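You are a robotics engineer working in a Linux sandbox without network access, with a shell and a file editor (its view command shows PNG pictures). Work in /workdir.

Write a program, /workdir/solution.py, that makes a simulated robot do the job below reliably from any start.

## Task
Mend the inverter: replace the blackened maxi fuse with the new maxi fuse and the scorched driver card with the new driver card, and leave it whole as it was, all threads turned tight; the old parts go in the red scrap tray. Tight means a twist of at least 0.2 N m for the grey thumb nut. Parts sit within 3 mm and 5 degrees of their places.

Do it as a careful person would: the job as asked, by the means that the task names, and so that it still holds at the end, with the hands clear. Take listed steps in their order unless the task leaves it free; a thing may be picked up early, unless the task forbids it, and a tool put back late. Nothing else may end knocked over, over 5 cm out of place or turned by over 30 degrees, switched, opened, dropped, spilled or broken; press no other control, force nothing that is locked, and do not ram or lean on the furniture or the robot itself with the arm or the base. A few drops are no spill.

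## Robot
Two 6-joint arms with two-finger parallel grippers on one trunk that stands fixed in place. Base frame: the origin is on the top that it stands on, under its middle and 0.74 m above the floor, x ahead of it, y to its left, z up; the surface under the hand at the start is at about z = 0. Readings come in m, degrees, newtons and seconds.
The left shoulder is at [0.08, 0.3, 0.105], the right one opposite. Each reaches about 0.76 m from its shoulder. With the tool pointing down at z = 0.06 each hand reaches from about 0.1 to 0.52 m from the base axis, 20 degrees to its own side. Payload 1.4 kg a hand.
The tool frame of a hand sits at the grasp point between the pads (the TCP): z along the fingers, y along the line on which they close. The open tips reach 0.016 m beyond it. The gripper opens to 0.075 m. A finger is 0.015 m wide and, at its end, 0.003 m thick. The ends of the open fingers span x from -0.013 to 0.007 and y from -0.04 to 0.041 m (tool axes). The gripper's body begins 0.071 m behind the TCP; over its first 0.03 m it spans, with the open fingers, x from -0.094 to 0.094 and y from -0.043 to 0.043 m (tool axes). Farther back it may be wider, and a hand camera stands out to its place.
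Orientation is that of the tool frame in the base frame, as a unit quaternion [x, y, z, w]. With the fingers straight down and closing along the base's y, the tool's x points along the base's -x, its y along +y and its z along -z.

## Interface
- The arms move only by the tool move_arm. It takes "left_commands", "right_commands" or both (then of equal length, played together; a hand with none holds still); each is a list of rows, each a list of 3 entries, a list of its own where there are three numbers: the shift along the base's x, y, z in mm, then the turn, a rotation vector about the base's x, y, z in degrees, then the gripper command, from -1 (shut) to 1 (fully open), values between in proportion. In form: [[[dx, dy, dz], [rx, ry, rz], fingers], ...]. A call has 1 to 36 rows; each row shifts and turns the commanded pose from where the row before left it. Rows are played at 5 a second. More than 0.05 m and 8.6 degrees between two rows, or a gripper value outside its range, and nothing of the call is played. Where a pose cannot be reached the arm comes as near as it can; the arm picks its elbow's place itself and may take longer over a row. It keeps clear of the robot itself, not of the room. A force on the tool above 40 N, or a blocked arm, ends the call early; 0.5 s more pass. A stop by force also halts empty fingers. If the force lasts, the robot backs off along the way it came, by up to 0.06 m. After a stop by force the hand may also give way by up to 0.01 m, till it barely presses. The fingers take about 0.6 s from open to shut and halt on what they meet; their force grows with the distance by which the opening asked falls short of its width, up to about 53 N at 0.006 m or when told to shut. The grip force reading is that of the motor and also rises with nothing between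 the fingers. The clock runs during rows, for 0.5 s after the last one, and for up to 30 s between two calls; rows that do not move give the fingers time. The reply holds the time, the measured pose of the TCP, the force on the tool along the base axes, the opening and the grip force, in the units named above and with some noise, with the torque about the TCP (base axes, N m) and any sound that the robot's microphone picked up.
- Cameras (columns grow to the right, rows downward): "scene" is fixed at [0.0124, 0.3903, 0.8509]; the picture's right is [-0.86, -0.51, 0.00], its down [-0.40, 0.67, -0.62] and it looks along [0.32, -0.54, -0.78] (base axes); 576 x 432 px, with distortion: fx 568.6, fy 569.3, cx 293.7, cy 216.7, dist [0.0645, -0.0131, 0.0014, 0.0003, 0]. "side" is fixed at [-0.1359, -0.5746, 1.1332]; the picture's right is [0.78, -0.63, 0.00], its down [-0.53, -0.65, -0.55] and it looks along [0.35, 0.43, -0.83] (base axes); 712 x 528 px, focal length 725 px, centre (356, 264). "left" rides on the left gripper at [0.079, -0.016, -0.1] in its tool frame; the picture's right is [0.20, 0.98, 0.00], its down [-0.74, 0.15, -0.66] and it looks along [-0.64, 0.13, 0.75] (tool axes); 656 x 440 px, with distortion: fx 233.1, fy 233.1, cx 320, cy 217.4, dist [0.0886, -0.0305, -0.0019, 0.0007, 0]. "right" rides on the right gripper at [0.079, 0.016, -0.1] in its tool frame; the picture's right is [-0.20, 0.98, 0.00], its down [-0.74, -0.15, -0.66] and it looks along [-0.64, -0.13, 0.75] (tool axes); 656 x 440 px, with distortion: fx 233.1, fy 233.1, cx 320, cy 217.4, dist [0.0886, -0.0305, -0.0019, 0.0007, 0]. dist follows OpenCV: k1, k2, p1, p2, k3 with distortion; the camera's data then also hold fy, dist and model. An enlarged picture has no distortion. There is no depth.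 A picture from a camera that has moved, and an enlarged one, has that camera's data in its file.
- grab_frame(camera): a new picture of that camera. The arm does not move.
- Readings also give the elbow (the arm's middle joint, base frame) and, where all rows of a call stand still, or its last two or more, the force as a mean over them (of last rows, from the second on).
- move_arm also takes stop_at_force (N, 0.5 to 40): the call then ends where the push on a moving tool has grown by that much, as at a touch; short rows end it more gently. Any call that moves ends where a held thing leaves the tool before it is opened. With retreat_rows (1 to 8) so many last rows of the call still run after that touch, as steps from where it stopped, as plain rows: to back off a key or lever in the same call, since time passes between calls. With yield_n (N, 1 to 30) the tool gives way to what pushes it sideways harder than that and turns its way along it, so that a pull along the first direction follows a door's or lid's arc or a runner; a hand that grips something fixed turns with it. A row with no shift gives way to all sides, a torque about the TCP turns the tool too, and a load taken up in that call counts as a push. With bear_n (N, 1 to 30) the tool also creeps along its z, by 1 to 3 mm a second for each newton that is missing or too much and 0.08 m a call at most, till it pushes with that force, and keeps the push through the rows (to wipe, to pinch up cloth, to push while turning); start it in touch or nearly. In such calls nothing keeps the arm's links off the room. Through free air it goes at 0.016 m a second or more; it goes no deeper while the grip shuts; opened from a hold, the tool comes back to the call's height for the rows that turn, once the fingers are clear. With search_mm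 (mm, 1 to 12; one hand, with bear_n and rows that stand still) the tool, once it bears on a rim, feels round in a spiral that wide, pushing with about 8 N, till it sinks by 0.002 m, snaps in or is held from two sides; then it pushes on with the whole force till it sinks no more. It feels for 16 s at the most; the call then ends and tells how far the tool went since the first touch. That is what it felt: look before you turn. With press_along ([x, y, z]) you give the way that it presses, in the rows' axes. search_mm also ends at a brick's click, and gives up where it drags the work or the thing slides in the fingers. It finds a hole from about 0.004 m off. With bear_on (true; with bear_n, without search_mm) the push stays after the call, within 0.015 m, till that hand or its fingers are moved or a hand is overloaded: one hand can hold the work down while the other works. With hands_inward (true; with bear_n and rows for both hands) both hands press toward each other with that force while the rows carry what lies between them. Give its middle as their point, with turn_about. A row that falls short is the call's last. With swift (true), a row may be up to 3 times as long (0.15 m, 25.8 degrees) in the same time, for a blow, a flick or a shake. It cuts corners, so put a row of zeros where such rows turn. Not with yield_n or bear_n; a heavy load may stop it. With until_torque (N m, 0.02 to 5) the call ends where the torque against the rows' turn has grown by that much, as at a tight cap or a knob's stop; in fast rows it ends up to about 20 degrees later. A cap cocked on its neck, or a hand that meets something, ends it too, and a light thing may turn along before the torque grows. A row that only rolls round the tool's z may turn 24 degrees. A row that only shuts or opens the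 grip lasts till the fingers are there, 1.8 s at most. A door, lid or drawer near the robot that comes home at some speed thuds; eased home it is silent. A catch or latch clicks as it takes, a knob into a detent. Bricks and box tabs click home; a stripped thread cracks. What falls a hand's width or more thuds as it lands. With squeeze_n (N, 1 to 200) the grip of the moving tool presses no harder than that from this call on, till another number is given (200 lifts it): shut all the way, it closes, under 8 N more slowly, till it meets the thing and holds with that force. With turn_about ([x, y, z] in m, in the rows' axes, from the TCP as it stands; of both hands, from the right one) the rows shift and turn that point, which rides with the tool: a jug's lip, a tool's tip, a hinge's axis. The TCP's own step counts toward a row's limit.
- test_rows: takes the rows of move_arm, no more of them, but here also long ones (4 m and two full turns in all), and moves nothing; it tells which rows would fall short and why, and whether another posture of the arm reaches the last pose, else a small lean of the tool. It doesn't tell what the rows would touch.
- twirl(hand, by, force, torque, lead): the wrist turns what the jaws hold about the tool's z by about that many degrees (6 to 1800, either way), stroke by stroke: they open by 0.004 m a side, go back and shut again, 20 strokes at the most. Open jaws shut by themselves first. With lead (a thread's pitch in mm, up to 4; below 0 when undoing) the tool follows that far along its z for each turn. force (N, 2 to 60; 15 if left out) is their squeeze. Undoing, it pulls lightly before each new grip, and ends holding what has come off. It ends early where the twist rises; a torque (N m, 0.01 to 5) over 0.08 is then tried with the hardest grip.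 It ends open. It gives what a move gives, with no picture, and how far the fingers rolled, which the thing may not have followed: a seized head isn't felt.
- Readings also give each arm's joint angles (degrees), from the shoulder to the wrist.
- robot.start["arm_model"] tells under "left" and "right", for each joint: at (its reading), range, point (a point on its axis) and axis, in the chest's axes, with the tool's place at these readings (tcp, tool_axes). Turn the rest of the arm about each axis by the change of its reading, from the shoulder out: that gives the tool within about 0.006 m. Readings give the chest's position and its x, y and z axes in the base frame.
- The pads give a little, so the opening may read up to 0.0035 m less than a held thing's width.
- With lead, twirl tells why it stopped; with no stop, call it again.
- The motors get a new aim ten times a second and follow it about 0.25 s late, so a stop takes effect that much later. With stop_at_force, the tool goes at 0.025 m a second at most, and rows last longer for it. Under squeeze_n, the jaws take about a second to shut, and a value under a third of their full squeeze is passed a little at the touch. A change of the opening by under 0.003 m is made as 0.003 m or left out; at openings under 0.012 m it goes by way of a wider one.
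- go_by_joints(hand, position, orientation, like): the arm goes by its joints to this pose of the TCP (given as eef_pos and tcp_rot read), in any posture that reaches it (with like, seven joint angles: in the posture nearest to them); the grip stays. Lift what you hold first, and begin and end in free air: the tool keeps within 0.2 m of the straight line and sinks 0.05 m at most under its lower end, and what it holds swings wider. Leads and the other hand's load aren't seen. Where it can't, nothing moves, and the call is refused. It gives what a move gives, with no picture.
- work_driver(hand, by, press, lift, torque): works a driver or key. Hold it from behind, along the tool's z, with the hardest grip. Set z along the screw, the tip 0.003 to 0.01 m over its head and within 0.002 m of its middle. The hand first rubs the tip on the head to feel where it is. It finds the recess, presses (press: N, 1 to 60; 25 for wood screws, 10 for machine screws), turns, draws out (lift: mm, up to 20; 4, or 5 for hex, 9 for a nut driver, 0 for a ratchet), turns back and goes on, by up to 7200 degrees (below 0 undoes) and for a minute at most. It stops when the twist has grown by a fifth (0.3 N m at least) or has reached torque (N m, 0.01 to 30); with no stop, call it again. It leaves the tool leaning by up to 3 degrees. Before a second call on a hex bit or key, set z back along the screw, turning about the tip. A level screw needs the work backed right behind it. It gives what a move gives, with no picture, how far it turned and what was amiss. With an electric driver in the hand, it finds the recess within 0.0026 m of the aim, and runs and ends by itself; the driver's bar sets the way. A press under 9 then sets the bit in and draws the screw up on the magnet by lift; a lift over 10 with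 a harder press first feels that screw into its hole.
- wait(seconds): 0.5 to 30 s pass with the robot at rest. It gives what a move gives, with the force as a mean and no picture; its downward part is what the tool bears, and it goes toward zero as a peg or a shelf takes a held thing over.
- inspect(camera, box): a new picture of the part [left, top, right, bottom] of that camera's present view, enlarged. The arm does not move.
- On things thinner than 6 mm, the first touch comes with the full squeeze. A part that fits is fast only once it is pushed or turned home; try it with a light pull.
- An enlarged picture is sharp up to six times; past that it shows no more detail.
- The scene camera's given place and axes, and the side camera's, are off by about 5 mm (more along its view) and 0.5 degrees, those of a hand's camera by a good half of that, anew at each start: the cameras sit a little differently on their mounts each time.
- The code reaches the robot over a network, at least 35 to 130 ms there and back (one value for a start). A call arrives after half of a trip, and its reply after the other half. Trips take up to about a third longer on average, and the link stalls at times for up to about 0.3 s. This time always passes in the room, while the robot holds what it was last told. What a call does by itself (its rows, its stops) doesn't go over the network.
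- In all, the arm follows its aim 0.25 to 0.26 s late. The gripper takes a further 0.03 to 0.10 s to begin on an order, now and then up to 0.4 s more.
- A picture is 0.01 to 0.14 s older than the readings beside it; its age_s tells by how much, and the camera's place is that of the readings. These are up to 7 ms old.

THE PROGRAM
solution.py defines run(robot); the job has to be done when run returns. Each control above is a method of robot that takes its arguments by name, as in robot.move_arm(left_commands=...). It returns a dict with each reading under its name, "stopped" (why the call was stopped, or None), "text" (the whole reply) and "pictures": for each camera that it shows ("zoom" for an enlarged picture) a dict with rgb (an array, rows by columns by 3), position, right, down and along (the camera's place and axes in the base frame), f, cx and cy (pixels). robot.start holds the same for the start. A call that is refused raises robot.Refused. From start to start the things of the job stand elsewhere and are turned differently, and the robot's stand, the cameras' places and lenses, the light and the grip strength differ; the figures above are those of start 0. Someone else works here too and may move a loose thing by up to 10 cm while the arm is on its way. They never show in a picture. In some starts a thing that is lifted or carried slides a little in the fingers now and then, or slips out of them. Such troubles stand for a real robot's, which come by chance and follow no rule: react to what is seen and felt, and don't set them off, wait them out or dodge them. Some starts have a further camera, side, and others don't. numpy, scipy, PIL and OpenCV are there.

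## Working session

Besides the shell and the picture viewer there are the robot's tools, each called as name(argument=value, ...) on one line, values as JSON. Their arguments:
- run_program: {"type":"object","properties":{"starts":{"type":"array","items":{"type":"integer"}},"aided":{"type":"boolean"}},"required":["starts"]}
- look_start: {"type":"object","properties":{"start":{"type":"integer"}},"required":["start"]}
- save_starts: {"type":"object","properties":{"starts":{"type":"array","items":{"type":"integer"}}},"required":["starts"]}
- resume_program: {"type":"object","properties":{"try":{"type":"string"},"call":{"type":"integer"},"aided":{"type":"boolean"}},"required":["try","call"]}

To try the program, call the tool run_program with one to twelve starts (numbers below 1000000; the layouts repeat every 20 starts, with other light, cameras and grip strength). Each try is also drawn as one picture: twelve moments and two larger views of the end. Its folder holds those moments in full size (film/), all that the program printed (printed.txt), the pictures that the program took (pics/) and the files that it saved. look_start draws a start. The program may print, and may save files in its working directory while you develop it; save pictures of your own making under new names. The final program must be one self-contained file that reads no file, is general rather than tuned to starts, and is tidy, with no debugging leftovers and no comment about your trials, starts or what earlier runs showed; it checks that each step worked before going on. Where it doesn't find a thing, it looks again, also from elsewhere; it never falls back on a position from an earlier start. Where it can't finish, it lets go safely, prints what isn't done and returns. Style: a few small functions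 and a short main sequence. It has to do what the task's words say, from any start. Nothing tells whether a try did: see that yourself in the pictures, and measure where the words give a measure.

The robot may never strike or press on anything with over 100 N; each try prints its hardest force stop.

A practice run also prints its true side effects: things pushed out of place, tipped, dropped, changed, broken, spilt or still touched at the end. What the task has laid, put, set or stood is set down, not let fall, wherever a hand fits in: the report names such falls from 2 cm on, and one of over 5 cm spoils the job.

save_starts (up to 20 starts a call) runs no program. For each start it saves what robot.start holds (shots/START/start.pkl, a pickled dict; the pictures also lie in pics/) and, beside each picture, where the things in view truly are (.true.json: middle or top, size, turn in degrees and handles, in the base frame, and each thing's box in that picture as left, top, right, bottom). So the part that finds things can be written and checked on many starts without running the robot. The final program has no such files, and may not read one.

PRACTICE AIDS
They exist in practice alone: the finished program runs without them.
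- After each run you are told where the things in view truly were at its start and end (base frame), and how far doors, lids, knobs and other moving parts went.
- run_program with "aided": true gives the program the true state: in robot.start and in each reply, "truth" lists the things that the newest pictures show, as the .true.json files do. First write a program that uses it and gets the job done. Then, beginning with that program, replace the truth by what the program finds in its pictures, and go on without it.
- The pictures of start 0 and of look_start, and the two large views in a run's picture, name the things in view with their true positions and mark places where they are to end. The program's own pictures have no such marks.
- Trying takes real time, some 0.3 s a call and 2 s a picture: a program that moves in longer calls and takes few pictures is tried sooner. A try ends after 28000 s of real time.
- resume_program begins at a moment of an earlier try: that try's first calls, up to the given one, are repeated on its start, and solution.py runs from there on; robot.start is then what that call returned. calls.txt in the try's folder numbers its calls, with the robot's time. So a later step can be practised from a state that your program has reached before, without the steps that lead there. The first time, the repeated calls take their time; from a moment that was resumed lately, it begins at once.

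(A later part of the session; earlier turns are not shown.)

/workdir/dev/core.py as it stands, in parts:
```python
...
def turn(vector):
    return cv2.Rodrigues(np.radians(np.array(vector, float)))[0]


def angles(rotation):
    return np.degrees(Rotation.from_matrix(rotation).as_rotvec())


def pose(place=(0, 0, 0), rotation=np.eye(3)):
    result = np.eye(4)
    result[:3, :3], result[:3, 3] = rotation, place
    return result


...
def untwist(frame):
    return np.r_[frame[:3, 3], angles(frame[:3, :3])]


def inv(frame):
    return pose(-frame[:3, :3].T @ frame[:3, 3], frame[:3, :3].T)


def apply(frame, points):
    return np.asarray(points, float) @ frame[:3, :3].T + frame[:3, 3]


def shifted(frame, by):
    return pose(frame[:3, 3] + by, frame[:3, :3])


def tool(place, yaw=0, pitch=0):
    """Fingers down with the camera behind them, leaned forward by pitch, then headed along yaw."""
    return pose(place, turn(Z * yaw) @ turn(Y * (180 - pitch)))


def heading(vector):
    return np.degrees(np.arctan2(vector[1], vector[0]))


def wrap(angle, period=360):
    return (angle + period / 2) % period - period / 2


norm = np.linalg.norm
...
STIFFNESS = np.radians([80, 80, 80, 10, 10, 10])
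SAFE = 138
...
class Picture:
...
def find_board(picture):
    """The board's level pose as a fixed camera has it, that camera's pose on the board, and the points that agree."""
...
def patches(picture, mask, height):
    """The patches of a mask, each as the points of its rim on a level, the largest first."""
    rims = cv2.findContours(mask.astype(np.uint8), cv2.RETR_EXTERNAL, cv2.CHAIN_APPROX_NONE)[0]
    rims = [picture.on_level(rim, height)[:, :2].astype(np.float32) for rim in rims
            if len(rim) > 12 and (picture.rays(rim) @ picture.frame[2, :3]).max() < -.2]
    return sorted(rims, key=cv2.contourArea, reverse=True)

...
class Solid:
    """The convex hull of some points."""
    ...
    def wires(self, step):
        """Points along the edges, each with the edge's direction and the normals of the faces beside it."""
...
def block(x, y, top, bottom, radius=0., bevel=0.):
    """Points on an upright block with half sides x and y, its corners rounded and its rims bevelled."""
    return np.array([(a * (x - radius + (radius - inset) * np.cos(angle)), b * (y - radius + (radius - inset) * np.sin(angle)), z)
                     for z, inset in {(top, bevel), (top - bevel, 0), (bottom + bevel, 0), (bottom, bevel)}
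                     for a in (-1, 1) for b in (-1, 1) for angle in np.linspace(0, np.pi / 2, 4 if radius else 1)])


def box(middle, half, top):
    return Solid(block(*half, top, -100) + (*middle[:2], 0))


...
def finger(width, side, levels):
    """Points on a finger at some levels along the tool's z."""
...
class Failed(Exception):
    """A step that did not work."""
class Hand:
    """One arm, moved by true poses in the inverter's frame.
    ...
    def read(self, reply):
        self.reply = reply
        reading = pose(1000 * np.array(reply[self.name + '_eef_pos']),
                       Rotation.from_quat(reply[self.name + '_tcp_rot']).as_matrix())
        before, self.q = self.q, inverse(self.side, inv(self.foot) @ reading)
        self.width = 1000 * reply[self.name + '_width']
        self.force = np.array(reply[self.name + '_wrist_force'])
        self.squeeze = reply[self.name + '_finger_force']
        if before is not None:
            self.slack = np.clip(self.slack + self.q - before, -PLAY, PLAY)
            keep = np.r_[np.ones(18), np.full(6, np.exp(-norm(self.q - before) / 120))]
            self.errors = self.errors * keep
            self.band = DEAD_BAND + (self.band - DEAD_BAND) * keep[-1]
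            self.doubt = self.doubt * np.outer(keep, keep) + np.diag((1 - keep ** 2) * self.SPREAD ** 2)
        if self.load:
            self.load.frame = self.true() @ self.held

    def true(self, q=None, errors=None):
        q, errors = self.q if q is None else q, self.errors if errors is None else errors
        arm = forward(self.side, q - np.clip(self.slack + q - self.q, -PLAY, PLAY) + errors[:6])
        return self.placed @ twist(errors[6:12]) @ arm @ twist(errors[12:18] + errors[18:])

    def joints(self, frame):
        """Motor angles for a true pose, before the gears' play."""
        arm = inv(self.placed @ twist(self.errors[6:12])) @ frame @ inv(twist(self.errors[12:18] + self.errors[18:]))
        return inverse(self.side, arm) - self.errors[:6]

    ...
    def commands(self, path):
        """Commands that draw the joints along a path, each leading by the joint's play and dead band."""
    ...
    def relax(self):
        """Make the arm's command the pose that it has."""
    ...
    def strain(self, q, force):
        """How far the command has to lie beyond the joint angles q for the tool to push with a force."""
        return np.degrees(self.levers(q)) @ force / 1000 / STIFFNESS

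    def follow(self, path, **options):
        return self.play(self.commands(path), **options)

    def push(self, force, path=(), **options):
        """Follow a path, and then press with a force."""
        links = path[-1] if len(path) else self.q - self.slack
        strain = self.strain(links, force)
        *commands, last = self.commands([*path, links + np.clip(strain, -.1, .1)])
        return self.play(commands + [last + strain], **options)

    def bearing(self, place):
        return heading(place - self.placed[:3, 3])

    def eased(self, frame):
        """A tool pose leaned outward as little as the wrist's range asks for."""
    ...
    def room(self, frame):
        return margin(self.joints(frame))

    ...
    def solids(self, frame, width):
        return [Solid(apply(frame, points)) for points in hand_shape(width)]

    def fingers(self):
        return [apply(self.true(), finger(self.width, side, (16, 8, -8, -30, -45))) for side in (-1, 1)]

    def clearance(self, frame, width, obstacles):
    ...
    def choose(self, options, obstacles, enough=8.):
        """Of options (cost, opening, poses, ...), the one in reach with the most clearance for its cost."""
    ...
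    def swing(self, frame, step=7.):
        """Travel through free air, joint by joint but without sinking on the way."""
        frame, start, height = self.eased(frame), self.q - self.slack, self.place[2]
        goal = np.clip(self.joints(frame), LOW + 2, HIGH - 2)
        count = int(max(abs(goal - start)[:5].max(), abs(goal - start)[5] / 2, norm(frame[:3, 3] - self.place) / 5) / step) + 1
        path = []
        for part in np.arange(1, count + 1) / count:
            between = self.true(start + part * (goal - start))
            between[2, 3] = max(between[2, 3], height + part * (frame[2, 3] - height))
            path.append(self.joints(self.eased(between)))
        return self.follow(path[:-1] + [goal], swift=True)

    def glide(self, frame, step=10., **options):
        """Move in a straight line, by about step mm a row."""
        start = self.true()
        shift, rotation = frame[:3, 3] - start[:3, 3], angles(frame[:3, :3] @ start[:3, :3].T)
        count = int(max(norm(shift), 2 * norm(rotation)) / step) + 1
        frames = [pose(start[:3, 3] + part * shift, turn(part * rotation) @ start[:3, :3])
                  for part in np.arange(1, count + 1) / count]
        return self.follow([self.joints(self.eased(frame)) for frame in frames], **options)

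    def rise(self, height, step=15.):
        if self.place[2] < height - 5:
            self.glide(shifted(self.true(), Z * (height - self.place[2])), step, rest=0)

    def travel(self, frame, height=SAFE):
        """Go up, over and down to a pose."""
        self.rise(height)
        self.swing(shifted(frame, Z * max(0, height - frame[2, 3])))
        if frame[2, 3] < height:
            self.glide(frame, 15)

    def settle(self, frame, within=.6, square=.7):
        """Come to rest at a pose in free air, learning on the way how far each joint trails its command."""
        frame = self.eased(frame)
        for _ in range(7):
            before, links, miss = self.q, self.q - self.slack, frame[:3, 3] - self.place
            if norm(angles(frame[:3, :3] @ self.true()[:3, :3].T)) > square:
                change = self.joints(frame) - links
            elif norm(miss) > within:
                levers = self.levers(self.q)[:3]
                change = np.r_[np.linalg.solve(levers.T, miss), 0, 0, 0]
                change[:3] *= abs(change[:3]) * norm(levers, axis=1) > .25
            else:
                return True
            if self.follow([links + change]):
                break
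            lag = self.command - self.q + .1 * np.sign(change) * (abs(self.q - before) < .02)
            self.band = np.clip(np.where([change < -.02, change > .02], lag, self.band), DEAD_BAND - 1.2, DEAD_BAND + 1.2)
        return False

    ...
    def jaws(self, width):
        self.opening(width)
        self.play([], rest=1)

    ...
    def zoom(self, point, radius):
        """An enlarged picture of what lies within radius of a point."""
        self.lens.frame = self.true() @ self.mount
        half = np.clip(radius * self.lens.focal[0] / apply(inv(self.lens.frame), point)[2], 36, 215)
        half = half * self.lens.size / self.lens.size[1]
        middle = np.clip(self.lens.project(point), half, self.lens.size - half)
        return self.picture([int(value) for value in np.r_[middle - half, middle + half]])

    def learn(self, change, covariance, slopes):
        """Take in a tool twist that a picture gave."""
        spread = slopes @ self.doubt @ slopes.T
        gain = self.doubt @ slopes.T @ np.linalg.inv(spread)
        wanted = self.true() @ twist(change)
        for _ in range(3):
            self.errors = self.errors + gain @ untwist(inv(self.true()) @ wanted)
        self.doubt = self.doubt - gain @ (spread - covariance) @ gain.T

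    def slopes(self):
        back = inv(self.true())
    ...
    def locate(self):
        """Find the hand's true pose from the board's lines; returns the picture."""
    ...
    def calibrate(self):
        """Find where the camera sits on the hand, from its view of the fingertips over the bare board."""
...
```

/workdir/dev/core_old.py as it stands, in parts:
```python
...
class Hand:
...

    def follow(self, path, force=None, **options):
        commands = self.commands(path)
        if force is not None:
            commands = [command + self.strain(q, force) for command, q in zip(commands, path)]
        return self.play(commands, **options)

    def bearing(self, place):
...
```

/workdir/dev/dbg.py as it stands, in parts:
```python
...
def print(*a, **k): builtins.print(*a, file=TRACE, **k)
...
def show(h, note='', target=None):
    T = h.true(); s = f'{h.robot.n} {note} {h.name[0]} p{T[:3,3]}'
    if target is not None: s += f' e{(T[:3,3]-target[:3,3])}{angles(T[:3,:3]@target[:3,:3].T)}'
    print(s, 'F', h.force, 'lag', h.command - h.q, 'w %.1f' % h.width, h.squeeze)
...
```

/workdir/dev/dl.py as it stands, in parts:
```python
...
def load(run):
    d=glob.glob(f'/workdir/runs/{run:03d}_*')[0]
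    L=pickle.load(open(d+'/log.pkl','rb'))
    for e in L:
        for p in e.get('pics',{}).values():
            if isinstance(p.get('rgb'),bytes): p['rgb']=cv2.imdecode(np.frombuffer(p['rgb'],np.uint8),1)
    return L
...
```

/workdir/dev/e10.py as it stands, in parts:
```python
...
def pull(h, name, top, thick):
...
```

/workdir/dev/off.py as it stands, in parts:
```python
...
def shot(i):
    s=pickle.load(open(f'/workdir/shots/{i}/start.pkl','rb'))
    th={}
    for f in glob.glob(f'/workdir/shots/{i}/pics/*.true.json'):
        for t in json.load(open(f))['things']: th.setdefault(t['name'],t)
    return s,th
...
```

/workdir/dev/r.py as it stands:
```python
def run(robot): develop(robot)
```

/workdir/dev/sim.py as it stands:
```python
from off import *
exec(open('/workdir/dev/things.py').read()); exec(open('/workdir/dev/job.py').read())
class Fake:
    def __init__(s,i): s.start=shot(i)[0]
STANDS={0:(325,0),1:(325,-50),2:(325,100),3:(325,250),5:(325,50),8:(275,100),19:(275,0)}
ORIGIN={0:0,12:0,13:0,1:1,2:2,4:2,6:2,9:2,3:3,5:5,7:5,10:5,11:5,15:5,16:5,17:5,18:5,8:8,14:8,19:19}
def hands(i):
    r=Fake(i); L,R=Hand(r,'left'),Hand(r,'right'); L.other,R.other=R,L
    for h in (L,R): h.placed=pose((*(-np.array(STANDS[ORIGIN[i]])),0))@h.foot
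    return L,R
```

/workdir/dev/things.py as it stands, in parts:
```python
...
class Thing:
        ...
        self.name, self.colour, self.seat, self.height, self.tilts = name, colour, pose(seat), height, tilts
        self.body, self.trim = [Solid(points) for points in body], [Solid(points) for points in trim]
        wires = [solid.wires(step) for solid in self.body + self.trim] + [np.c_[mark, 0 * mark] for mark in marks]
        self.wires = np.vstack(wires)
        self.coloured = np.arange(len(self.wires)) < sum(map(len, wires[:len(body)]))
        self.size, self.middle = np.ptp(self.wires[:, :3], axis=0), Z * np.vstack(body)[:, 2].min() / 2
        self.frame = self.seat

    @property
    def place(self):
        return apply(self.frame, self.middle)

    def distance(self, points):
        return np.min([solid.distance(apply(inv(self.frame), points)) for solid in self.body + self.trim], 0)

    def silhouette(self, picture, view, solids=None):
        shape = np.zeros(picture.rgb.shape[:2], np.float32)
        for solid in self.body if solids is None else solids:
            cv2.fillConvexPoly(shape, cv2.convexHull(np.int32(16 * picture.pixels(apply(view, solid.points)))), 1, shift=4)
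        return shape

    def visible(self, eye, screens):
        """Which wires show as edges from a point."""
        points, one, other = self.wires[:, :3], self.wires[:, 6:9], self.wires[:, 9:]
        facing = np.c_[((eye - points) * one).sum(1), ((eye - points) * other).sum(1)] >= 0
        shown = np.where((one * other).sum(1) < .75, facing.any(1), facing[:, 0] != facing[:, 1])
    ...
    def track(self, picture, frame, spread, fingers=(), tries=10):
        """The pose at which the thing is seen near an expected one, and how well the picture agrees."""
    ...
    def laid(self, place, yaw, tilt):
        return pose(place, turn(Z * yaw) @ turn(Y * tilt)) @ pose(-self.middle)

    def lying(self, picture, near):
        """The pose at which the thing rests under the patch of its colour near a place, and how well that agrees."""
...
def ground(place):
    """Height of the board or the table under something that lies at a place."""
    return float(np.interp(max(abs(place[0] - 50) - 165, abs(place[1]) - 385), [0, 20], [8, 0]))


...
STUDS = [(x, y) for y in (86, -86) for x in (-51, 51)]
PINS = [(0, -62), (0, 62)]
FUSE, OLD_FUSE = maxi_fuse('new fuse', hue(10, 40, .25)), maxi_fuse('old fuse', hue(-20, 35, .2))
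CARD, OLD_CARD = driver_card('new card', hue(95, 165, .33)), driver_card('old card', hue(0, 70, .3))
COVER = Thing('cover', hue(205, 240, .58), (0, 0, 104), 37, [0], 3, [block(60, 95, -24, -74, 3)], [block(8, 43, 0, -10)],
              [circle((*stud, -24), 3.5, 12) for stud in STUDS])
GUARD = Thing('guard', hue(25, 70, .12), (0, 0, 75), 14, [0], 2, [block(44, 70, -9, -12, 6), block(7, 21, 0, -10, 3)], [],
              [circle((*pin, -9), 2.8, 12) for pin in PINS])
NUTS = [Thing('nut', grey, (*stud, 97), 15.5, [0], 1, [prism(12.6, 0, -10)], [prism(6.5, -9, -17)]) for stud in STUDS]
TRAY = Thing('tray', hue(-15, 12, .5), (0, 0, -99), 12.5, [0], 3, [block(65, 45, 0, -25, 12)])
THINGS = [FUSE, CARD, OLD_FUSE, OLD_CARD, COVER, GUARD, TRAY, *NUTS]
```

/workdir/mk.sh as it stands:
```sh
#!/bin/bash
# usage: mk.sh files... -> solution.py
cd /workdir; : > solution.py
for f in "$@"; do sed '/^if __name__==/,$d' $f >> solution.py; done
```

View /tmp/m.png

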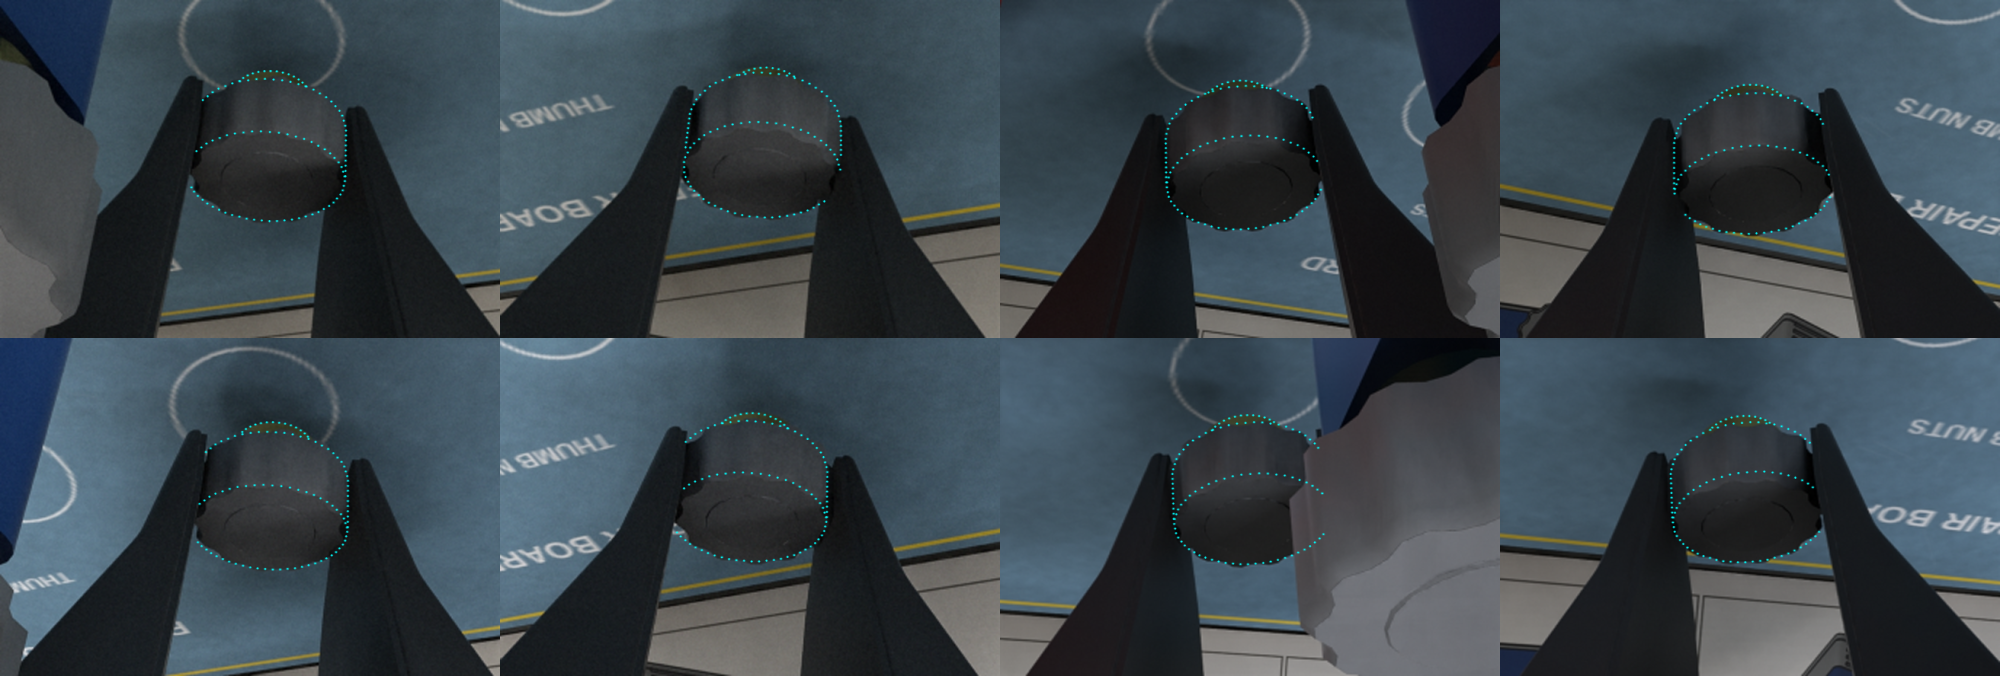

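```bash
cd /workdir; export PYTHONPATH=$PYTHONPATH:/workdir/dev; python3 - <<'E'
s=open('dev/core.py').read()
s=s.replace("""        if self.load:
            self.load.frame = self.true() @ self.held

""","""        self.bring_load()

    def bring_load(self):
        if self.load:
            self.load.frame = self.true() @ self.held

""")
s=s.replace("""        self.doubt = self.doubt - gain @ (spread - covariance) @ gain.T
""","""        self.doubt = self.doubt - gain @ (spread - covariance) @ gain.T
        self.bring_load()
""")
s=s.replace('''    def follow(self, path, **options):
        return self.play(self.commands(path), **options)
''','''    def follow(self, path, force=None, **options):
        """Follow a path of joint angles, bearing on something with a force if one is given."""
        strains = [0 if force is None else self.strain(q, force) for q in path]
        if self.play([command + strain for command, strain in zip(self.commands(path), strains)], **options):
            raise Failed(f'the {self.name} arm was stopped on its way')
''')
s=s.replace('''    def fingers(self):
        return [apply(self.true(), finger(self.width, side, (16, 8, -8, -30, -45))) for side in (-1, 1)]
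''','''    def fingers(self, frame):
        return [apply(frame, finger(self.width, side, (16, 8, -8, -30, -45))) for side in (-1, 1)]
''')
s=s.replace("        return self.follow(path[:-1] + [goal], swift=True)","        self.follow(path[:-1] + [goal], swift=True)")
s=s.replace("        return self.follow([self.joints(self.eased(frame)) for frame in frames], **options)","        self.follow([self.joints(self.eased(frame)) for frame in frames], **options)")
s=s.replace("""            if self.follow([links + change]):
                break
""","""            self.follow([links + change])
""")
s=s.replace('''    def bearing(self, place):''','''    def let_up(self):
        """Stop pressing."""
        self.play(self.q + self.band.mean(0), rest=1)

    def bearing(self, place):''')
s=s.replace('''    def reaches(self''','''    def reaches(self''')
open('dev/core.py','w').write(s)
s=open('dev/things.py').read()
s=s.replace("""    def distance(self, points):
        return np.min([solid.distance(apply(inv(self.frame), points)) for solid in self.body + self.trim], 0)
""","""    @property
    def seated(self):
        return norm(self.place - apply(self.seat, self.middle)) < 4

    def lowest(self, frame):
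        return apply(frame, self.wires[:, :3])[:, 2].min()

    def distance(self, points):
        return np.min([solid.distance(apply(inv(self.frame), points)) for solid in self.body + self.trim], 0)
""")
open('dev/things.py','w').write(s)
E
cat > dev/job.py <<'E'

ROOM = [box((0, 0), (900, 900), -7), box((50, 0), (162, 382), 2), box((330, 0), (90, 300), 99),
        box((0, -770), (900, 100), 900), Solid(block(200, 200, 900, 250) + (235, 625, 0))]
FIXTURES = ([box((x, y), half, 22) for x in (-62, 177) for y, half in ((-165, (9, 19)), (-240, (5, 25)))]
            + [box((138, 245), (35, 50), 20), box((0, 5), (63, 104), 32), box((27, 0), (22, 75), 52)]
            + [box(pin, (4, 4), 72) for pin in PINS])
PILLARS = [box(stud, (4, 4), 87) for stud in STUDS]
PARKING = {COVER: (-12, 245, 82), GUARD: (138, 245, 28)}


def obstacles(*apart):
    return [thing for thing in ROOM + FIXTURES + PILLARS + THINGS if thing not in apart]


def aloft(hand, frame):
    return hand.eased(shifted(frame, Z * max(0, SAFE - frame[2, 3])))

# ---------------------------------------------------------------- looking


def withdraw(hand):
    """Park an arm beside its end of the board."""
    foot = hand.placed[:3, 3]
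    aside = max(0, hand.side * foot[1] + (440 if hand.side > 0 else 330))
    place = foot + (max(220 ** 2 - aside ** 2, 70 ** 2) ** .5, -hand.side * aside, 45)
    if norm(hand.place - place) > 40:
        hand.travel(tool(place, hand.bearing(place), 10))


def see(hand, thing, spread, tries=8):
    """Look closely for a thing near the pose that it is thought to have, and correct that pose."""
    picture = hand.zoom(thing.place, (.5 * norm(thing.size) + 2.5 * max(spread[:3])) * (2 if thing in NUTS else 1))
    fingers = hand.fingers(hand.true())
    if hand.other.load is thing:
        fingers += hand.other.fingers(thing.frame @ inv(hand.other.held))
    frame, score = thing.track(picture, thing.frame, spread, fingers, tries)
    if score > .3:
        thing.frame = frame
        if hand.load is thing:
            hand.held = inv(hand.true()) @ frame
    return score > .3


def hover(hand, place):
    """Look down on a place, with the board in view if that can be; whether the hand has room to do so."""
    toward = heading(np.array([110, np.clip(place[1], -250, 250), 0]) - place)
    heights = (SAFE, SAFE + 20) if hand.load else (place[2] + 70, place[2] + 100, SAFE + 20)
    frames = [(abs(wrap(yaw - toward)) / 30 + height / 25, hand.eased(tool((*place[:2], height), yaw)))
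              for yaw in hand.bearing(place) + np.arange(-100, 101, 20) for height in heights]
    try:
        _, (frame, _) = hand.choose([(cost, 75, [frame, aloft(hand, frame)]) for cost, frame in frames], obstacles(hand.load), 20)
    except Failed:
        return False
    if not hand.load:
        hand.opening(75)
    hand.travel(frame)
    hand.locate()
    return True


def views(hand):
    """Pictures of the table: from the hand where it is, from the fixed cameras, and from the hand at other places."""
    yield hand.picture()
    for name in ('scene', 'side'):
        if name in hand.robot.start['pictures']:
            picture = Picture(hand.robot.grab_frame(camera=name)['pictures'][name])
            picture.frame = hand.base @ picture.frame
            yield picture
    for x, y in ((-60, -200), (-200, -140), (-150, -380), (20, -380), (-260, -260), (-120, 0), (60, -60)):
        if hover(hand, np.array([x, y * hand.side, 80])):
            yield hand.picture()


def sightings(hand, thing):
    """Places where a thing may lie: where it was last, then wherever a patch of its colour and size shows."""
    if thing.place[2] > -20:
        yield thing.place
    area = np.prod(np.sort(thing.size)[1:])
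    for picture in views(hand):
        for rim in patches(picture, thing.colour(picture), thing.height + 6):
            place = np.r_[rim.mean(0), thing.height + 6]
            if .12 < cv2.contourArea(rim) / area < 2.5 and -385 < place[0] < 225:
                yield place


def find(hand, thing):
    """Find how a loose thing lies."""
    tried = []
    for place in sightings(hand, thing):
        if all(norm(place - other) > 25 for other in tried) and len(tried) < 10 and hover(hand, place):
            tried.append(place)
            frame, score = thing.lying(hand.zoom(place, .5 * norm(thing.size) + 22), place)
            if score > .4:
                thing.frame = frame
                return
    raise Failed(f'the {thing.name} is not to be seen')

# ---------------------------------------------------------------- taking and setting down


def close_on(hand, thing, width, opening=0):
    hand.jaws(opening)
    if abs(hand.width - width + .8) > 2.5:
        raise Failed(f'the fingers have missed the {thing.name}')
    hand.load, hand.held, hand.span = thing, inv(hand.true()) @ thing.frame, hand.width


def release(hand, by=18):
    hand.load = None
    hand.jaws(hand.width + by)


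def check_load(hand):
    if hand.load and hand.width < hand.span - 2.5:
        thing, hand.load = hand.load, None
        thing.frame = shifted(thing.frame, Z * (thing.height + 8 - thing.place[2]))
        raise Failed(f'the {thing.name} has slipped from the fingers')


def come_down(hand, grip, over=18):
    hand.glide(shifted(grip, Z * over))
    hand.settle(shifted(grip, Z * over), 1, 1.2)
    hand.glide(grip, 5)


def reach_for(hand, thing, grip, opening, back=30.):
    """Bring the open fingers round a thing, after looking from close by that it is still there."""
    hand.opening(opening)
    hand.travel(shifted(grip, Z * back))
    hand.locate()
    before, middle = thing.frame, thing.place
    if not see(hand, thing, [5, 5, 5, 3, 3, 3]) or norm(thing.place - middle) > 15:
        thing.frame = before
        return False
    yaw = angles(thing.frame[:3, :3] @ before[:3, :3].T)[2] * (thing not in NUTS)
    come_down(hand, pose(thing.place, turn(Z * yaw)) @ shifted(grip, -middle))
    return True


def take(hand, thing, grips):
    """Grip a loose thing. grips(hand, thing) gives the ways to do so, as (cost, opening, poses, width)."""
    for _ in range(4):
        if hand.load is thing:
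            return
        opening, (grip, *_), width = hand.choose(grips(hand, thing), obstacles(thing), 6)
        if reach_for(hand, thing, grip, opening):
            close_on(hand, thing, width)
        else:
            find(hand, thing)
    raise Failed(f'the {thing.name} does not stay in its place')


def carry(hand, frame, over):
    """Carry the load to a height over a pose, then look where the hand is and how the load sits in it."""
    height = max(SAFE, 105 + hand.place[2] - hand.load.lowest(hand.load.frame))
    hand.travel(shifted(frame, Z * over) @ inv(hand.held), height)
    check_load(hand)
    hand.locate()
    return see(hand, hand.load, [3, 3, 3, 3, 3, 3], 4)


def set_down(hand, frame):
    """Set the load down so that it touches what it would touch at a pose."""
    thing = hand.load
    carry(hand, frame, 16)
    target = hand.eased(frame @ inv(hand.held))
    target = shifted(target, Z * (thing.lowest(frame) - thing.lowest(target @ hand.held)))
    hand.settle(shifted(target, Z * 16), 2, 2)
    hand.glide(shifted(target, -Z * 3), 4)
    check_load(hand)
    thing.frame = shifted(frame, (thing.place - apply(frame, thing.middle)) * (X + Y))
    release(hand)
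    hand.rise(SAFE)

# ---------------------------------------------------------------- the nuts


def on_knob(top, yaw):
    """The tool's pose on a nut. Its lean puts the wrist right above the nut."""
    return tool(top - 5 * Z, yaw, 15) @ pose(-8 * Z)


def headings(hand, top):
    """The headings, from least to greatest, through which the hand can turn a nut."""
    def reach(sense):
        return list(itertools.takewhile(lambda yaw: hand.room(on_knob(top, yaw)) > 4, hand.bearing(top) + sense * np.arange(0, 130, 2)))[-1]
    return reach(-1), reach(1)


def stroke(hand, top, start, end, grip=on_knob(0 * Z, 0)):
    return [hand.joints(pose(top, turn(Z * yaw)) @ grip) for yaw in np.linspace(start, end, int(abs(end - start) / 21) + 2)[1:]]


def nearest(hands, place):
    hand = min(hands, key=lambda hand: norm(place - hand.placed[:3, 3]))
    withdraw(hand.other)
    return hand


def comes_free(hand):
    """Pull lightly; whether what the fingers hold comes along."""
    height = hand.place[2]
    hand.push(6 * Z)
    free = hand.place[2] > height + 4.5 and hand.squeeze > 8
    hand.let_up()
    return free


def free_spot(hand, nut):
    reserved = [box(PARKING[thing], thing.size[:2] / 2 + 25, 60) for thing in PARKING]
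    options = []
    for x, y in itertools.product((118, 150, 90, -92), range(-364, 365, 28)):
        top = np.array((x, y, 25.))
        if min(thing.distance(top) for thing in obstacles(nut, *ROOM) + reserved) > 30:
            options.append((norm(top - (118, nut.seat[1, 3], 25)) / 25, 46, [on_knob(top, hand.bearing(top))], top))
    return hand.choose(options, obstacles(nut, *ROOM[:2]), 12)[-1]


def round_nut(hand, top, yaw):
    """Bring the open fingers round a nut that is on its stud."""
    hand.opening(44)
    hand.travel(on_knob(top + 40 * Z, hand.bearing(top)))
    hand.locate()
    hand.swing(on_knob(top + 24 * Z, yaw))
    hand.locate()
    come_down(hand, on_knob(top, yaw), 24)


def unscrew(hands, nut):
    top = nut.frame[:3, 3].copy()
    hand = nearest(hands, top)
    first, last = headings(hand, top)
    round_nut(hand, top, first)
    for _ in range(20):
        hand.settle(on_knob(top, first), 1.8, 2.5)
        hand.jaws(22)
        top[2] = min(top[2] + (last - first) / 360, 103.5)
        hand.follow(stroke(hand, top, first, last), swift=True)
        if top[2] > 102 and comes_free(hand):
            break
        hand.jaws(44)
        hand.follow(stroke(hand, top, last, first), swift=True)
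    else:
        raise Failed('a nut does not come off')
    nut.frame = hand.true() @ inv(on_knob(0 * Z, 0))
    close_on(hand, nut, 25.8, 20)
    hand.rise(SAFE)
    spot = free_spot(hand, nut)
    set_down(hand, pose(spot, turn(Z * hand.bearing(spot))))


def by_knob(hand, nut):
    top = nut.frame[:3, 3]
    for turned in range(-90, 91, 15):
        grip = on_knob(top, hand.bearing(top) + turned)
        yield abs(turned) / 30, 44, [grip, aloft(hand, grip)], 25.8


def twisting(hand, top, yaw):
    """The twist, in N m beyond the joints' friction, with which the hand is turning a nut tight."""
    rates = hand.joints(on_knob(top, yaw - .5)) - hand.joints(on_knob(top, yaw + .5))
    return (STIFFNESS * rates) @ (hand.command - hand.q - np.where(rates > 0, hand.band[1], hand.band[0]))


def start_thread(hand, nut):
    """Put the held nut on its stud and turn it till the thread holds it."""
    top = nut.seat[:3, 3] + 7 * Z
    first, last = headings(hand, top)
    hand.held = inv(hand.true()) @ pose(nut.frame[:3, 3], (hand.true() @ inv(on_knob(0 * Z, 0)))[:3, :3])
    carry(hand, pose(top, turn(Z * hand.bearing(top))), 20)
    grip = shifted(on_knob(0 * Z, 0), -(on_knob(0 * Z, 0) @ hand.held)[:3, 3])
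    for offset in ((0, 0, 0), (0, 0, 0), (2, 0, 0), (-2, 0, 0), (0, 2, 0), (0, -2, 0)):
        hand.rise(top[2] + 15)
        above = pose(top + offset + 8 * Z, turn(Z * last)) @ grip
        hand.swing(shifted(above, 6 * Z))
        hand.locate()
        hand.glide(above, 4)
        hand.settle(above, .6, 1)
        hand.glide(shifted(above, -9 * Z), 2)
        hand.push(-4 * Z)
        hand.follow(stroke(hand, top + offset, last, first, grip), -4 * Z)
        hand.let_up()
        check_load(hand)
        if not comes_free(hand):
            release(hand, 19)
            nut.frame = pose(top - Z)
            return
    raise Failed('a nut does not take its thread')


def tighten(hand, nut):
    """Run a nut down with a grip that slips once it seats, then turn it tight."""
    top = nut.frame[:3, 3].copy()
    first, last = headings(hand, top)
    for _ in range(20):
        hand.follow(stroke(hand, top, first, last), swift=True)
        hand.settle(on_knob(top, last), 1.8, 2.5)
        hand.jaws(23.5)
        top[2] = max(top[2] - (last - first) / 360, nut.seat[2, 3])
        hand.follow(stroke(hand, top, last, first), swift=True)
        twist = twisting(hand, top, first)
        show(hand, f'twist {twist:.2f}')
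        hand.let_up()
        hand.jaws(44)
        if twist > .2:
            break
    else:
        raise Failed('a nut does not run down')
    middle = hand.bearing(top) + 20
    hand.follow(stroke(hand, top, first, middle), swift=True)
    hand.settle(on_knob(top, middle), 1, 2)
    hand.jaws(20)
    for yaw in np.arange(middle - 2, first, -2):
        hand.follow(stroke(hand, top, yaw + 2, yaw))
        show(hand, f'twist {twisting(hand, top, yaw):.2f}')
        if twisting(hand, top, yaw) > .45:
            break
    else:
        raise Failed('a nut does not come tight')
    hand.let_up()
    hand.jaws(44)
    nut.frame = nut.seat
    hand.rise(SAFE)


def screw_on(hands, nut):
    hand = nearest(hands, nut.seat[:3, 3])
    take(hand, nut, by_knob)
    start_thread(hand, nut)
    tighten(hand, nut)

# ---------------------------------------------------------------- the cover and the guard


def by_handle(hand, thing):
    """Ways to grip the cover or the guard, so that it reaches both its seat and its parking place."""
    width, depth = (16, 0) if thing is COVER else (13.5, 7.5)
    for yaw, pitch in itertools.product((-90, 90), range(0, 41, 5)):
        grip = tool(Z * depth, yaw, pitch)
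        frames = [thing.frame, thing.seat, shifted(thing.seat, Z * 68), pose(PARKING[thing]), pose(PARKING[thing] + 60 * Z)]
        yield abs(pitch - 12) / 10, width + 20, [frame @ grip for frame in frames], width


def lift_off(hand, thing):
    withdraw(hand.other)
    take(hand, thing, by_handle)
    hand.locate()
    see(hand, thing, [2, 2, 2, 1, 1, 1], 2)
    hand.glide(shifted(hand.true(), Z * (68 if thing is COVER else 45)), 5)
    set_down(hand, pose(PARKING[thing]))


def put_back(hand, thing):
    withdraw(hand.other)
    take(hand, thing, by_handle)
    carry(hand, thing.seat, 66 if thing is COVER else 22)
    hand.settle(shifted(thing.seat, Z * (66 if thing is COVER else 22)) @ inv(hand.held), 1, .7)
    for offset in ((0, 0, 0), (0, 0, 0), (2, 0, 0), (-2, 0, 0), (0, 2, 0), (0, -2, 0)):
        hand.glide(shifted(thing.seat, Z * 13) @ inv(hand.held), 5)
        hand.locate()
        see(hand, thing, [2, 2, 2, 1, 1, 1], 2)
        target = shifted(thing.seat, offset) @ inv(hand.held)
        hand.settle(shifted(target, Z * 13), .5, .5)
        hand.glide(shifted(target, -2 * Z), 2)
        hand.push(-5 * Z)
        check_load(hand)
        show(hand, f'on {untwist(inv(thing.seat) @ thing.frame)}')
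        if thing.frame[2, 3] < thing.seat[2, 3] + 2.5:
            hand.let_up()
            release(hand)
            hand.rise(SAFE + 10)
            return
    raise Failed(f'the {thing.name} does not go on')

# ---------------------------------------------------------------- the old parts


def upright(hand, pitch):
    """The tool's pose on the faces of a standing part, in the part's frame."""
    return tool(-6 * Z, 90 * hand.side, pitch) @ pose(-8 * Z)


def from_own_side(hand, grip, opening):
    """Bring the open fingers round something in the chassis, keeping to the hand's own side of it."""
    hand.opening(opening)
    hand.travel(tool((grip[0, 3], grip[1, 3] - 70 * hand.side, SAFE), 90 * hand.side, 8))
    hand.locate()
    hand.glide(shifted(grip, Z * (SAFE - 15 - grip[2, 3])))
    hand.locate()
    come_down(hand, grip, 32)
    hand.settle(grip, 1.2, 2)


def hold_down(hand, keep_off):
    """Grip the stud on the hand's own side, and press the chassis against the board and its stops."""
    stud = np.array((-51, -86 * hand.side, 73))
    holds = [(abs(pitch - 45) / 10, 26, [tool(stud, 90 * hand.side, pitch) @ pose(-8 * Z)]) for pitch in range(25, 61, 5)]
    opening, (grip,) = hand.choose(holds, obstacles(*PILLARS) + keep_off, 25)
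    from_own_side(hand, grip, opening)
    hand.jaws(0)
    if not 2 < hand.width < 12:
        raise Failed('the fingers have missed the stud')


def pull_out(hand, part):
    """Pull a part from its socket while the other hand holds the chassis."""
    holder, opening = hand.other, part.size[0] + 15
    grip = part.seat @ upright(hand, 12 if part is OLD_FUSE else 40)
    withdraw(hand)
    hold_down(holder, hand.solids(grip, opening) + hand.solids(shifted(grip, 70 * Z), opening))
    from_own_side(hand, grip, opening)
    close_on(hand, part, part.size[0] - .4)
    holder.push(np.array((0, 17 * holder.side, -20)))
    for force in range(14, 35, 4):
        hand.push(force * Z)
        if part.frame[2, 3] > part.seat[2, 3] + 12 and abs(hand.force[2]) < 10:
            break
    else:
        hand.relax()
        release(hand)
        part.frame = part.seat
    holder.relax()
    holder.jaws(26)
    hand.rise(105)
    holder.glide(holder.true() @ pose(-40 * Z))
    withdraw(holder)
    check_load(hand)
    if not hand.load:
        raise Failed(f'the {part.name} does not come out')


def tray_places(hand):
    """Ways to lay the load in the tray; the cheapest leave it lying low, beside what is there already."""
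    part = hand.load
    for along, turned, pitch, lean in itertools.product((-26, 26), range(-90, 91, 30), (10, 30, 50), (0, -30, 30)):
        spot = apply(TRAY.frame, along * X)
        frame = hand.eased(tool((*spot[:2], 45), hand.bearing(spot) + turned, pitch) @ pose(rotation=turn(X * lean))) @ hand.held
        frame = shifted(frame, np.r_[(spot - apply(frame, part.middle))[:2], 12 - part.lowest(frame)])
        taken = any(norm((other.place - spot)[:2]) < 25 for other in (OLD_FUSE, OLD_CARD) if other is not part)
        grip = frame @ inv(hand.held)
        yield apply(frame, part.middle)[2] / 3 + abs(turned) / 90 + 5 * taken, hand.width + 18, [grip, aloft(hand, grip)], frame


def discard(hand):
    part = hand.load
    if not (hover(hand, TRAY.place) and see(hand, TRAY, [6, 6, 3, 1, 1, 6])):
        find(hand, TRAY)
    walls = [Solid(apply(TRAY.frame, block(*half, 0, -25) + side * np.array(middle)))
             for half, middle in (((3, 45), (63, 0, 0)), ((65, 3), (0, 43, 0))) for side in (-1, 1)]
    set_down(hand, hand.choose(tray_places(hand), obstacles(TRAY, OLD_FUSE, OLD_CARD) + walls)[-1])
    part.frame = part.laid((*part.place[:2], 12 + part.height), 0, part.tilts[0])
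    hand.locate()
    hand.zoom(part.place, 70)


def scrap(hand, part):
    pull_out(hand, part)
    discard(hand)

# ---------------------------------------------------------------- the new parts


def pinches(hand, part, lie=None):
    """Ways to pinch a lying part. The cheapest are by its width with its top ahead, as it is handed over."""
    lie, (_, width, length) = part.frame if lie is None else lie, part.size
    spots = (16, 11, 6) if width < 40 else (7,)
    for yaw, size, downs in ((0, width, spots), (180, width, spots), (90, length, [length / 2]), (-90, length, [length / 2])):
        for (rank, down), pitch, play in itertools.product(enumerate(downs), (25, 15, 0, -12, -22, -33), (14, 8)):
            tip = apply(lie, -Z * down)
            tip[2] = apply(lie, -Z * (down if size == width else length))[2] - 3.5
            grip = tool(tip, heading(lie[:3, 2]) + yaw, pitch) @ pose((-3.5, 0, -16))
            cost = abs(pitch - 25) / 30 if yaw == 0 and pitch > 0 else 2 + abs(pitch) / 50 + 1.5 * (size == length)
            yield cost + rank / 2 + (14 - play) / 8, size + play, [grip, shifted(grip, 40 * Z), aloft(hand, grip)], size - .4


def lean_of(hand):
    """How far the held part's top points above the tool's forward direction, or None if it points elsewhere."""
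    top = hand.held[:3, 2]
    return np.degrees(np.arcsin(top[2])) if top[0] < -.8 and top[2] > 0 else None


def better_place(hand, part):
    """A pose in which to lay the held part, so that it can be pinched the right way."""
    options, tilt = [], min(part.tilts + [-tilt for tilt in part.tilts], key=lambda tilt: abs(np.sin(np.radians(tilt)) + part.frame[2, 0]))
    for x, y in itertools.product(range(130, 331, 25), range(-300, 1, 30)):
        spot = apply(hand.base, (x, y, 0))
        spot[2] = ground(spot) + part.height
        if abs(spot[0] + 122) > 35 and min(thing.distance(spot) for thing in obstacles(part, *ROOM)) > 38:
            for turned in range(-90, 91, 15):
                lie = part.laid(spot, hand.bearing(spot) + turned + 180 * (tilt < 0), tilt)
                grips = [lie @ inv(hand.held), next(pinches(hand, part, lie))[2][0]]
                cost = norm([x - 220, y + 160]) / 100 + abs(turned) / 100
                options.append((cost, hand.width + 18, [shifted(grip, 6 * Z) for grip in grips], lie))
    return hand.choose(options, obstacles(part), 7)[-1]


def pick_up(hand, part):
    for _ in range(4):
        take(hand, part, pinches)
        hand.glide(shifted(hand.true(), 30 * Z), 6)
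        check_load(hand)
        if lean_of(hand) is not None:
            return
        set_down(hand, better_place(hand, part))
    raise Failed(f'the {part.name} cannot be taken the right way')


def hand_over(giver, taker):
    """Pass a part from a pinch by its width to a grip by its faces."""
    part = giver.load
    giver.travel(giver.base @ tool((175, -50, 120), 100, 30 + lean_of(giver)))
    check_load(giver)
    see(giver, part, [3, 1, 3, 1, 6, 1], 4)
    if part is FUSE and part.frame[2, 0] < 0:
        giver.held = giver.held @ pose(rotation=turn(Z * 180))
        giver.bring_load()
    opening = part.size[0] + 14
    options = [(abs(pitch - 12) / 10, opening, [part.frame @ shifted(upright(taker, pitch), back * Z) for back in (0, 60)], pitch)
               for pitch in range(12, 37, 6)]
    grip = upright(taker, taker.choose(options, obstacles(part))[-1])
    taker.opening(opening)
    taker.travel(part.frame @ shifted(grip, 60 * Z), 170)
    for back, spread, tries in ((60, 10, 30), (28, 4, 10)):
        taker.glide(part.frame @ shifted(grip, back * Z))
        if not see(taker, part, [spread] * 3 + [4] * 3, tries):
            raise Failed(f'the {part.name} is not seen in the other hand')
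    taker.settle(part.frame @ shifted(grip, 28 * Z), 1, 1.5)
    taker.glide(part.frame @ grip, 5)
    taker.settle(part.frame @ grip, 1, 1.5)
    close_on(taker, part, part.size[0] - .4)
    release(giver)
    giver.glide(giver.true() @ pose(-50 * Z))
    withdraw(giver)


def plug(hand, part):
    """Push the held part home in its socket, and try it with a light pull."""
    carry(hand, part.seat, 24)
    for offset in (0, 2.5, -2.5, 5, -5):
        target = shifted(part.seat, offset * Y) @ inv(hand.held)
        hand.glide(shifted(target, 17 * Z), 5)
        hand.settle(shifted(target, 17 * Z), .5, .7)
        hand.glide(shifted(target, 9 * Z), 2)
        for force, height in ((8, 16), (14, 10), (20, 8), (26, 3)):
            hand.push(-force * Z)
            show(hand, f'in {untwist(inv(part.seat) @ part.frame)}')
            if part.frame[2, 3] > part.seat[2, 3] + height:
                break
        hand.let_up()
        check_load(hand)
        if part.frame[2, 3] < part.seat[2, 3] + 3 and not comes_free(hand):
            release(hand, 10)
            part.frame = part.seat
            hand.rise(SAFE)
            return
    raise Failed(f'the {part.name} does not go in')


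def fit_new(left, right, part):
    withdraw(left)
    pick_up(right, part)
    hand_over(right, left)
    plug(left, part)

# ---------------------------------------------------------------- the start


def get_ready(robot):
    """Find the board, and calibrate each hand's camera and joints on it."""
    board, _, count = find_board(Picture(robot.start['pictures']['scene']))
    left, right = Hand(robot, 'left'), Hand(robot, 'right')
    for hand, other in ((left, right), (right, left)):
        hand.placed, hand.other = inv(board) @ hand.foot, other
    for hand, y in ((left, 260), (right, -470)):
        for x, yaw in ((-20, 0), (30, 30), (-50, -30), (60, -30)):
            hand.travel(tool((x, y, 135), yaw))
            if hand.calibrate():
                break
        hand.opening(75)
        hand.swing(tool((0, -240 * hand.side, 150), 10 * hand.side))
        hand.locate()
    return left, right


def survey(hand):
    withdraw(hand.other)
    for thing in (TRAY, FUSE, CARD):
        find(hand, thing)


def plan(left, right):
    for thing in (FUSE, CARD):
        thing.frame = TRAY.seat
    return [('look round', survey, right),
            *[('take a nut off', unscrew, (left, right), nut) for nut in NUTS],
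            ('take the cover off', lift_off, left, COVER),
            ('take the guard off', lift_off, left, GUARD),
            ('scrap the old fuse', scrap, left, OLD_FUSE),
            ('fit the new fuse', fit_new, left, right, FUSE),
            ('scrap the old card', scrap, right, OLD_CARD),
            ('fit the new card', fit_new, left, right, CARD),
            ('put the guard back', put_back, left, GUARD),
            ('put the cover back', put_back, left, COVER),
            *[('screw a nut on', screw_on, (left, right), nut) for nut in NUTS]]
E
./mk.sh dev/core.py dev/things.py dev/job.py dev/dbg.py dev/r.py; python3 -c "import ast;ast.parse(open('solution.py').read())"; python3 -m pyflakes solution.py 2>&1 | head
cat > /tmp/a.py <<'E'
from sim import *
for i in range(20):
    s,th=shot(i); o=np.r_[STANDS[ORIGIN[i]],0]
    print(i,*[(k[4:9],(1000*np.array(th[k].get('centre',th[k].get('top')))-o).round().tolist(),th[k]['yaw']) for k in ('red scrap tray','new maxi fuse','new driver card') if k in th])
E
python3 /tmp/a.py
```

```text
python3.13: No module named pyflakes
0 ('scrap', [70.0, -187.0, 21.0], 138.0) ('maxi ', [-88.0, -144.0, 13.0], -103.0) ('drive', [-144.0, -296.0, 7.0], 58.0)
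1 ('scrap', [84.0, -202.0, 21.0], 118.0) ('maxi ', [-35.0, -136.0, 13.0], 96.0) ('drive', [-64.0, -298.0, 12.0], -106.0)
2 ('scrap', [56.0, -174.0, 21.0], -88.0) ('maxi ', [-93.0, -164.0, 13.0], -56.0) ('drive', [-67.0, -318.0, 12.0], 12.0)
3 ('scrap', [42.0, -176.0, 21.0], -5.0) ('maxi ', [-185.0, -131.0, 5.0], -22.0) ('drive', [-209.0, -300.0, 4.0], 82.0)
4 ('scrap', [24.0, -188.0, 21.0], -126.0) ('maxi ', [-174.0, -208.0, 5.0], -124.0) ('drive', [-197.0, -308.0, 4.0], 93.0)
5 ('scrap', [32.0, -215.0, 21.0], -90.0) ('maxi ', [-202.0, -148.0, 5.0], 88.0) ('drive', [-91.0, -297.0, 12.0], 167.0)
6 ('scrap', [32.0, -215.0, 21.0], -90.0) ('maxi ', [-119.0, -212.0, 12.0], -56.0) ('drive', [-37.0, -312.0, 12.0], -163.0)
7 ('scrap', [77.0, -206.0, 21.0], 82.0) ('maxi ', [-207.0, -132.0, 5.0], 138.0) ('drive', [-10.0, -231.0, 12.0], -63.0)
8 ('scrap', [20.0, -204.0, 21.0], 142.0) ('maxi ', [-122.0, -156.0, 10.0], 14.0) ('drive', [-257.0, -237.0, 4.0], -44.0)
9 ('scrap', [58.0, -187.0, 21.0], -41.0) ('maxi ', [-249.0, -130.0, 5.0], 4.0) ('drive', [-114.0, -263.0, 12.0], 99.0)
10 ('scrap', [56.0, -194.0, 21.0], -128.0) ('maxi ', [-38.0, -187.0, 13.0], -5.0) ('drive', [-135.0, -275.0, 8.0], 127.0)
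11 ('scrap', [83.0, -175.0, 21.0], 22.0) ('maxi ', [-33.0, -165.0, 13.0], -19.0) ('drive', [-93.0, -226.0, 13.0], -116.0)
12 ('scrap', [32.0, -215.0, 21.0], -90.0) ('maxi ', [-106.0, -121.0, 13.0], -131.0) ('drive', [-43.0, -303.0, 12.0], 90.0)
13 ('scrap', [42.0, -193.0, 21.0], 152.0) ('maxi ', [-184.0, -161.0, 5.0], -22.0) ('drive', [-126.0, -272.0, 8.0], -100.0)
14 ('scrap', [80.0, -202.0, 21.0], -177.0) ('maxi ', [-107.0, -157.0, 13.0], -101.0) ('drive', [-12.0, -246.0, 12.0], -111.0)
15 ('scrap', [48.0, -182.0, 21.0], -165.0) ('maxi ', [-140.0, -200.0, 5.0], 87.0) ('drive', [-100.0, -248.0, 12.0], 87.0)
16 ('scrap', [88.0, -196.0, 21.0], 146.0) ('maxi ', [-92.0, -175.0, 13.0], -112.0) ('drive', [-64.0, -336.0, 12.0], -164.0)
17 ('scrap', [47.0, -189.0, 21.0], 143.0) ('maxi ', [-163.0, -217.0, 5.0], 125.0) ('drive', [-90.0, -310.0, 12.0], -115.0)
18 ('scrap', [32.0, -215.0, 21.0], -90.0) ('maxi ', [-131.0, -183.0, 7.0], -116.0) ('drive', [-96.0, -287.0, 12.0], 57.0)
19 ('scrap', [63.0, -172.0, 21.0], -178.0) ('maxi ', [-211.0, -123.0, 5.0], 30.0) ('drive', [-115.0, -229.0, 12.0], -122.0)
```

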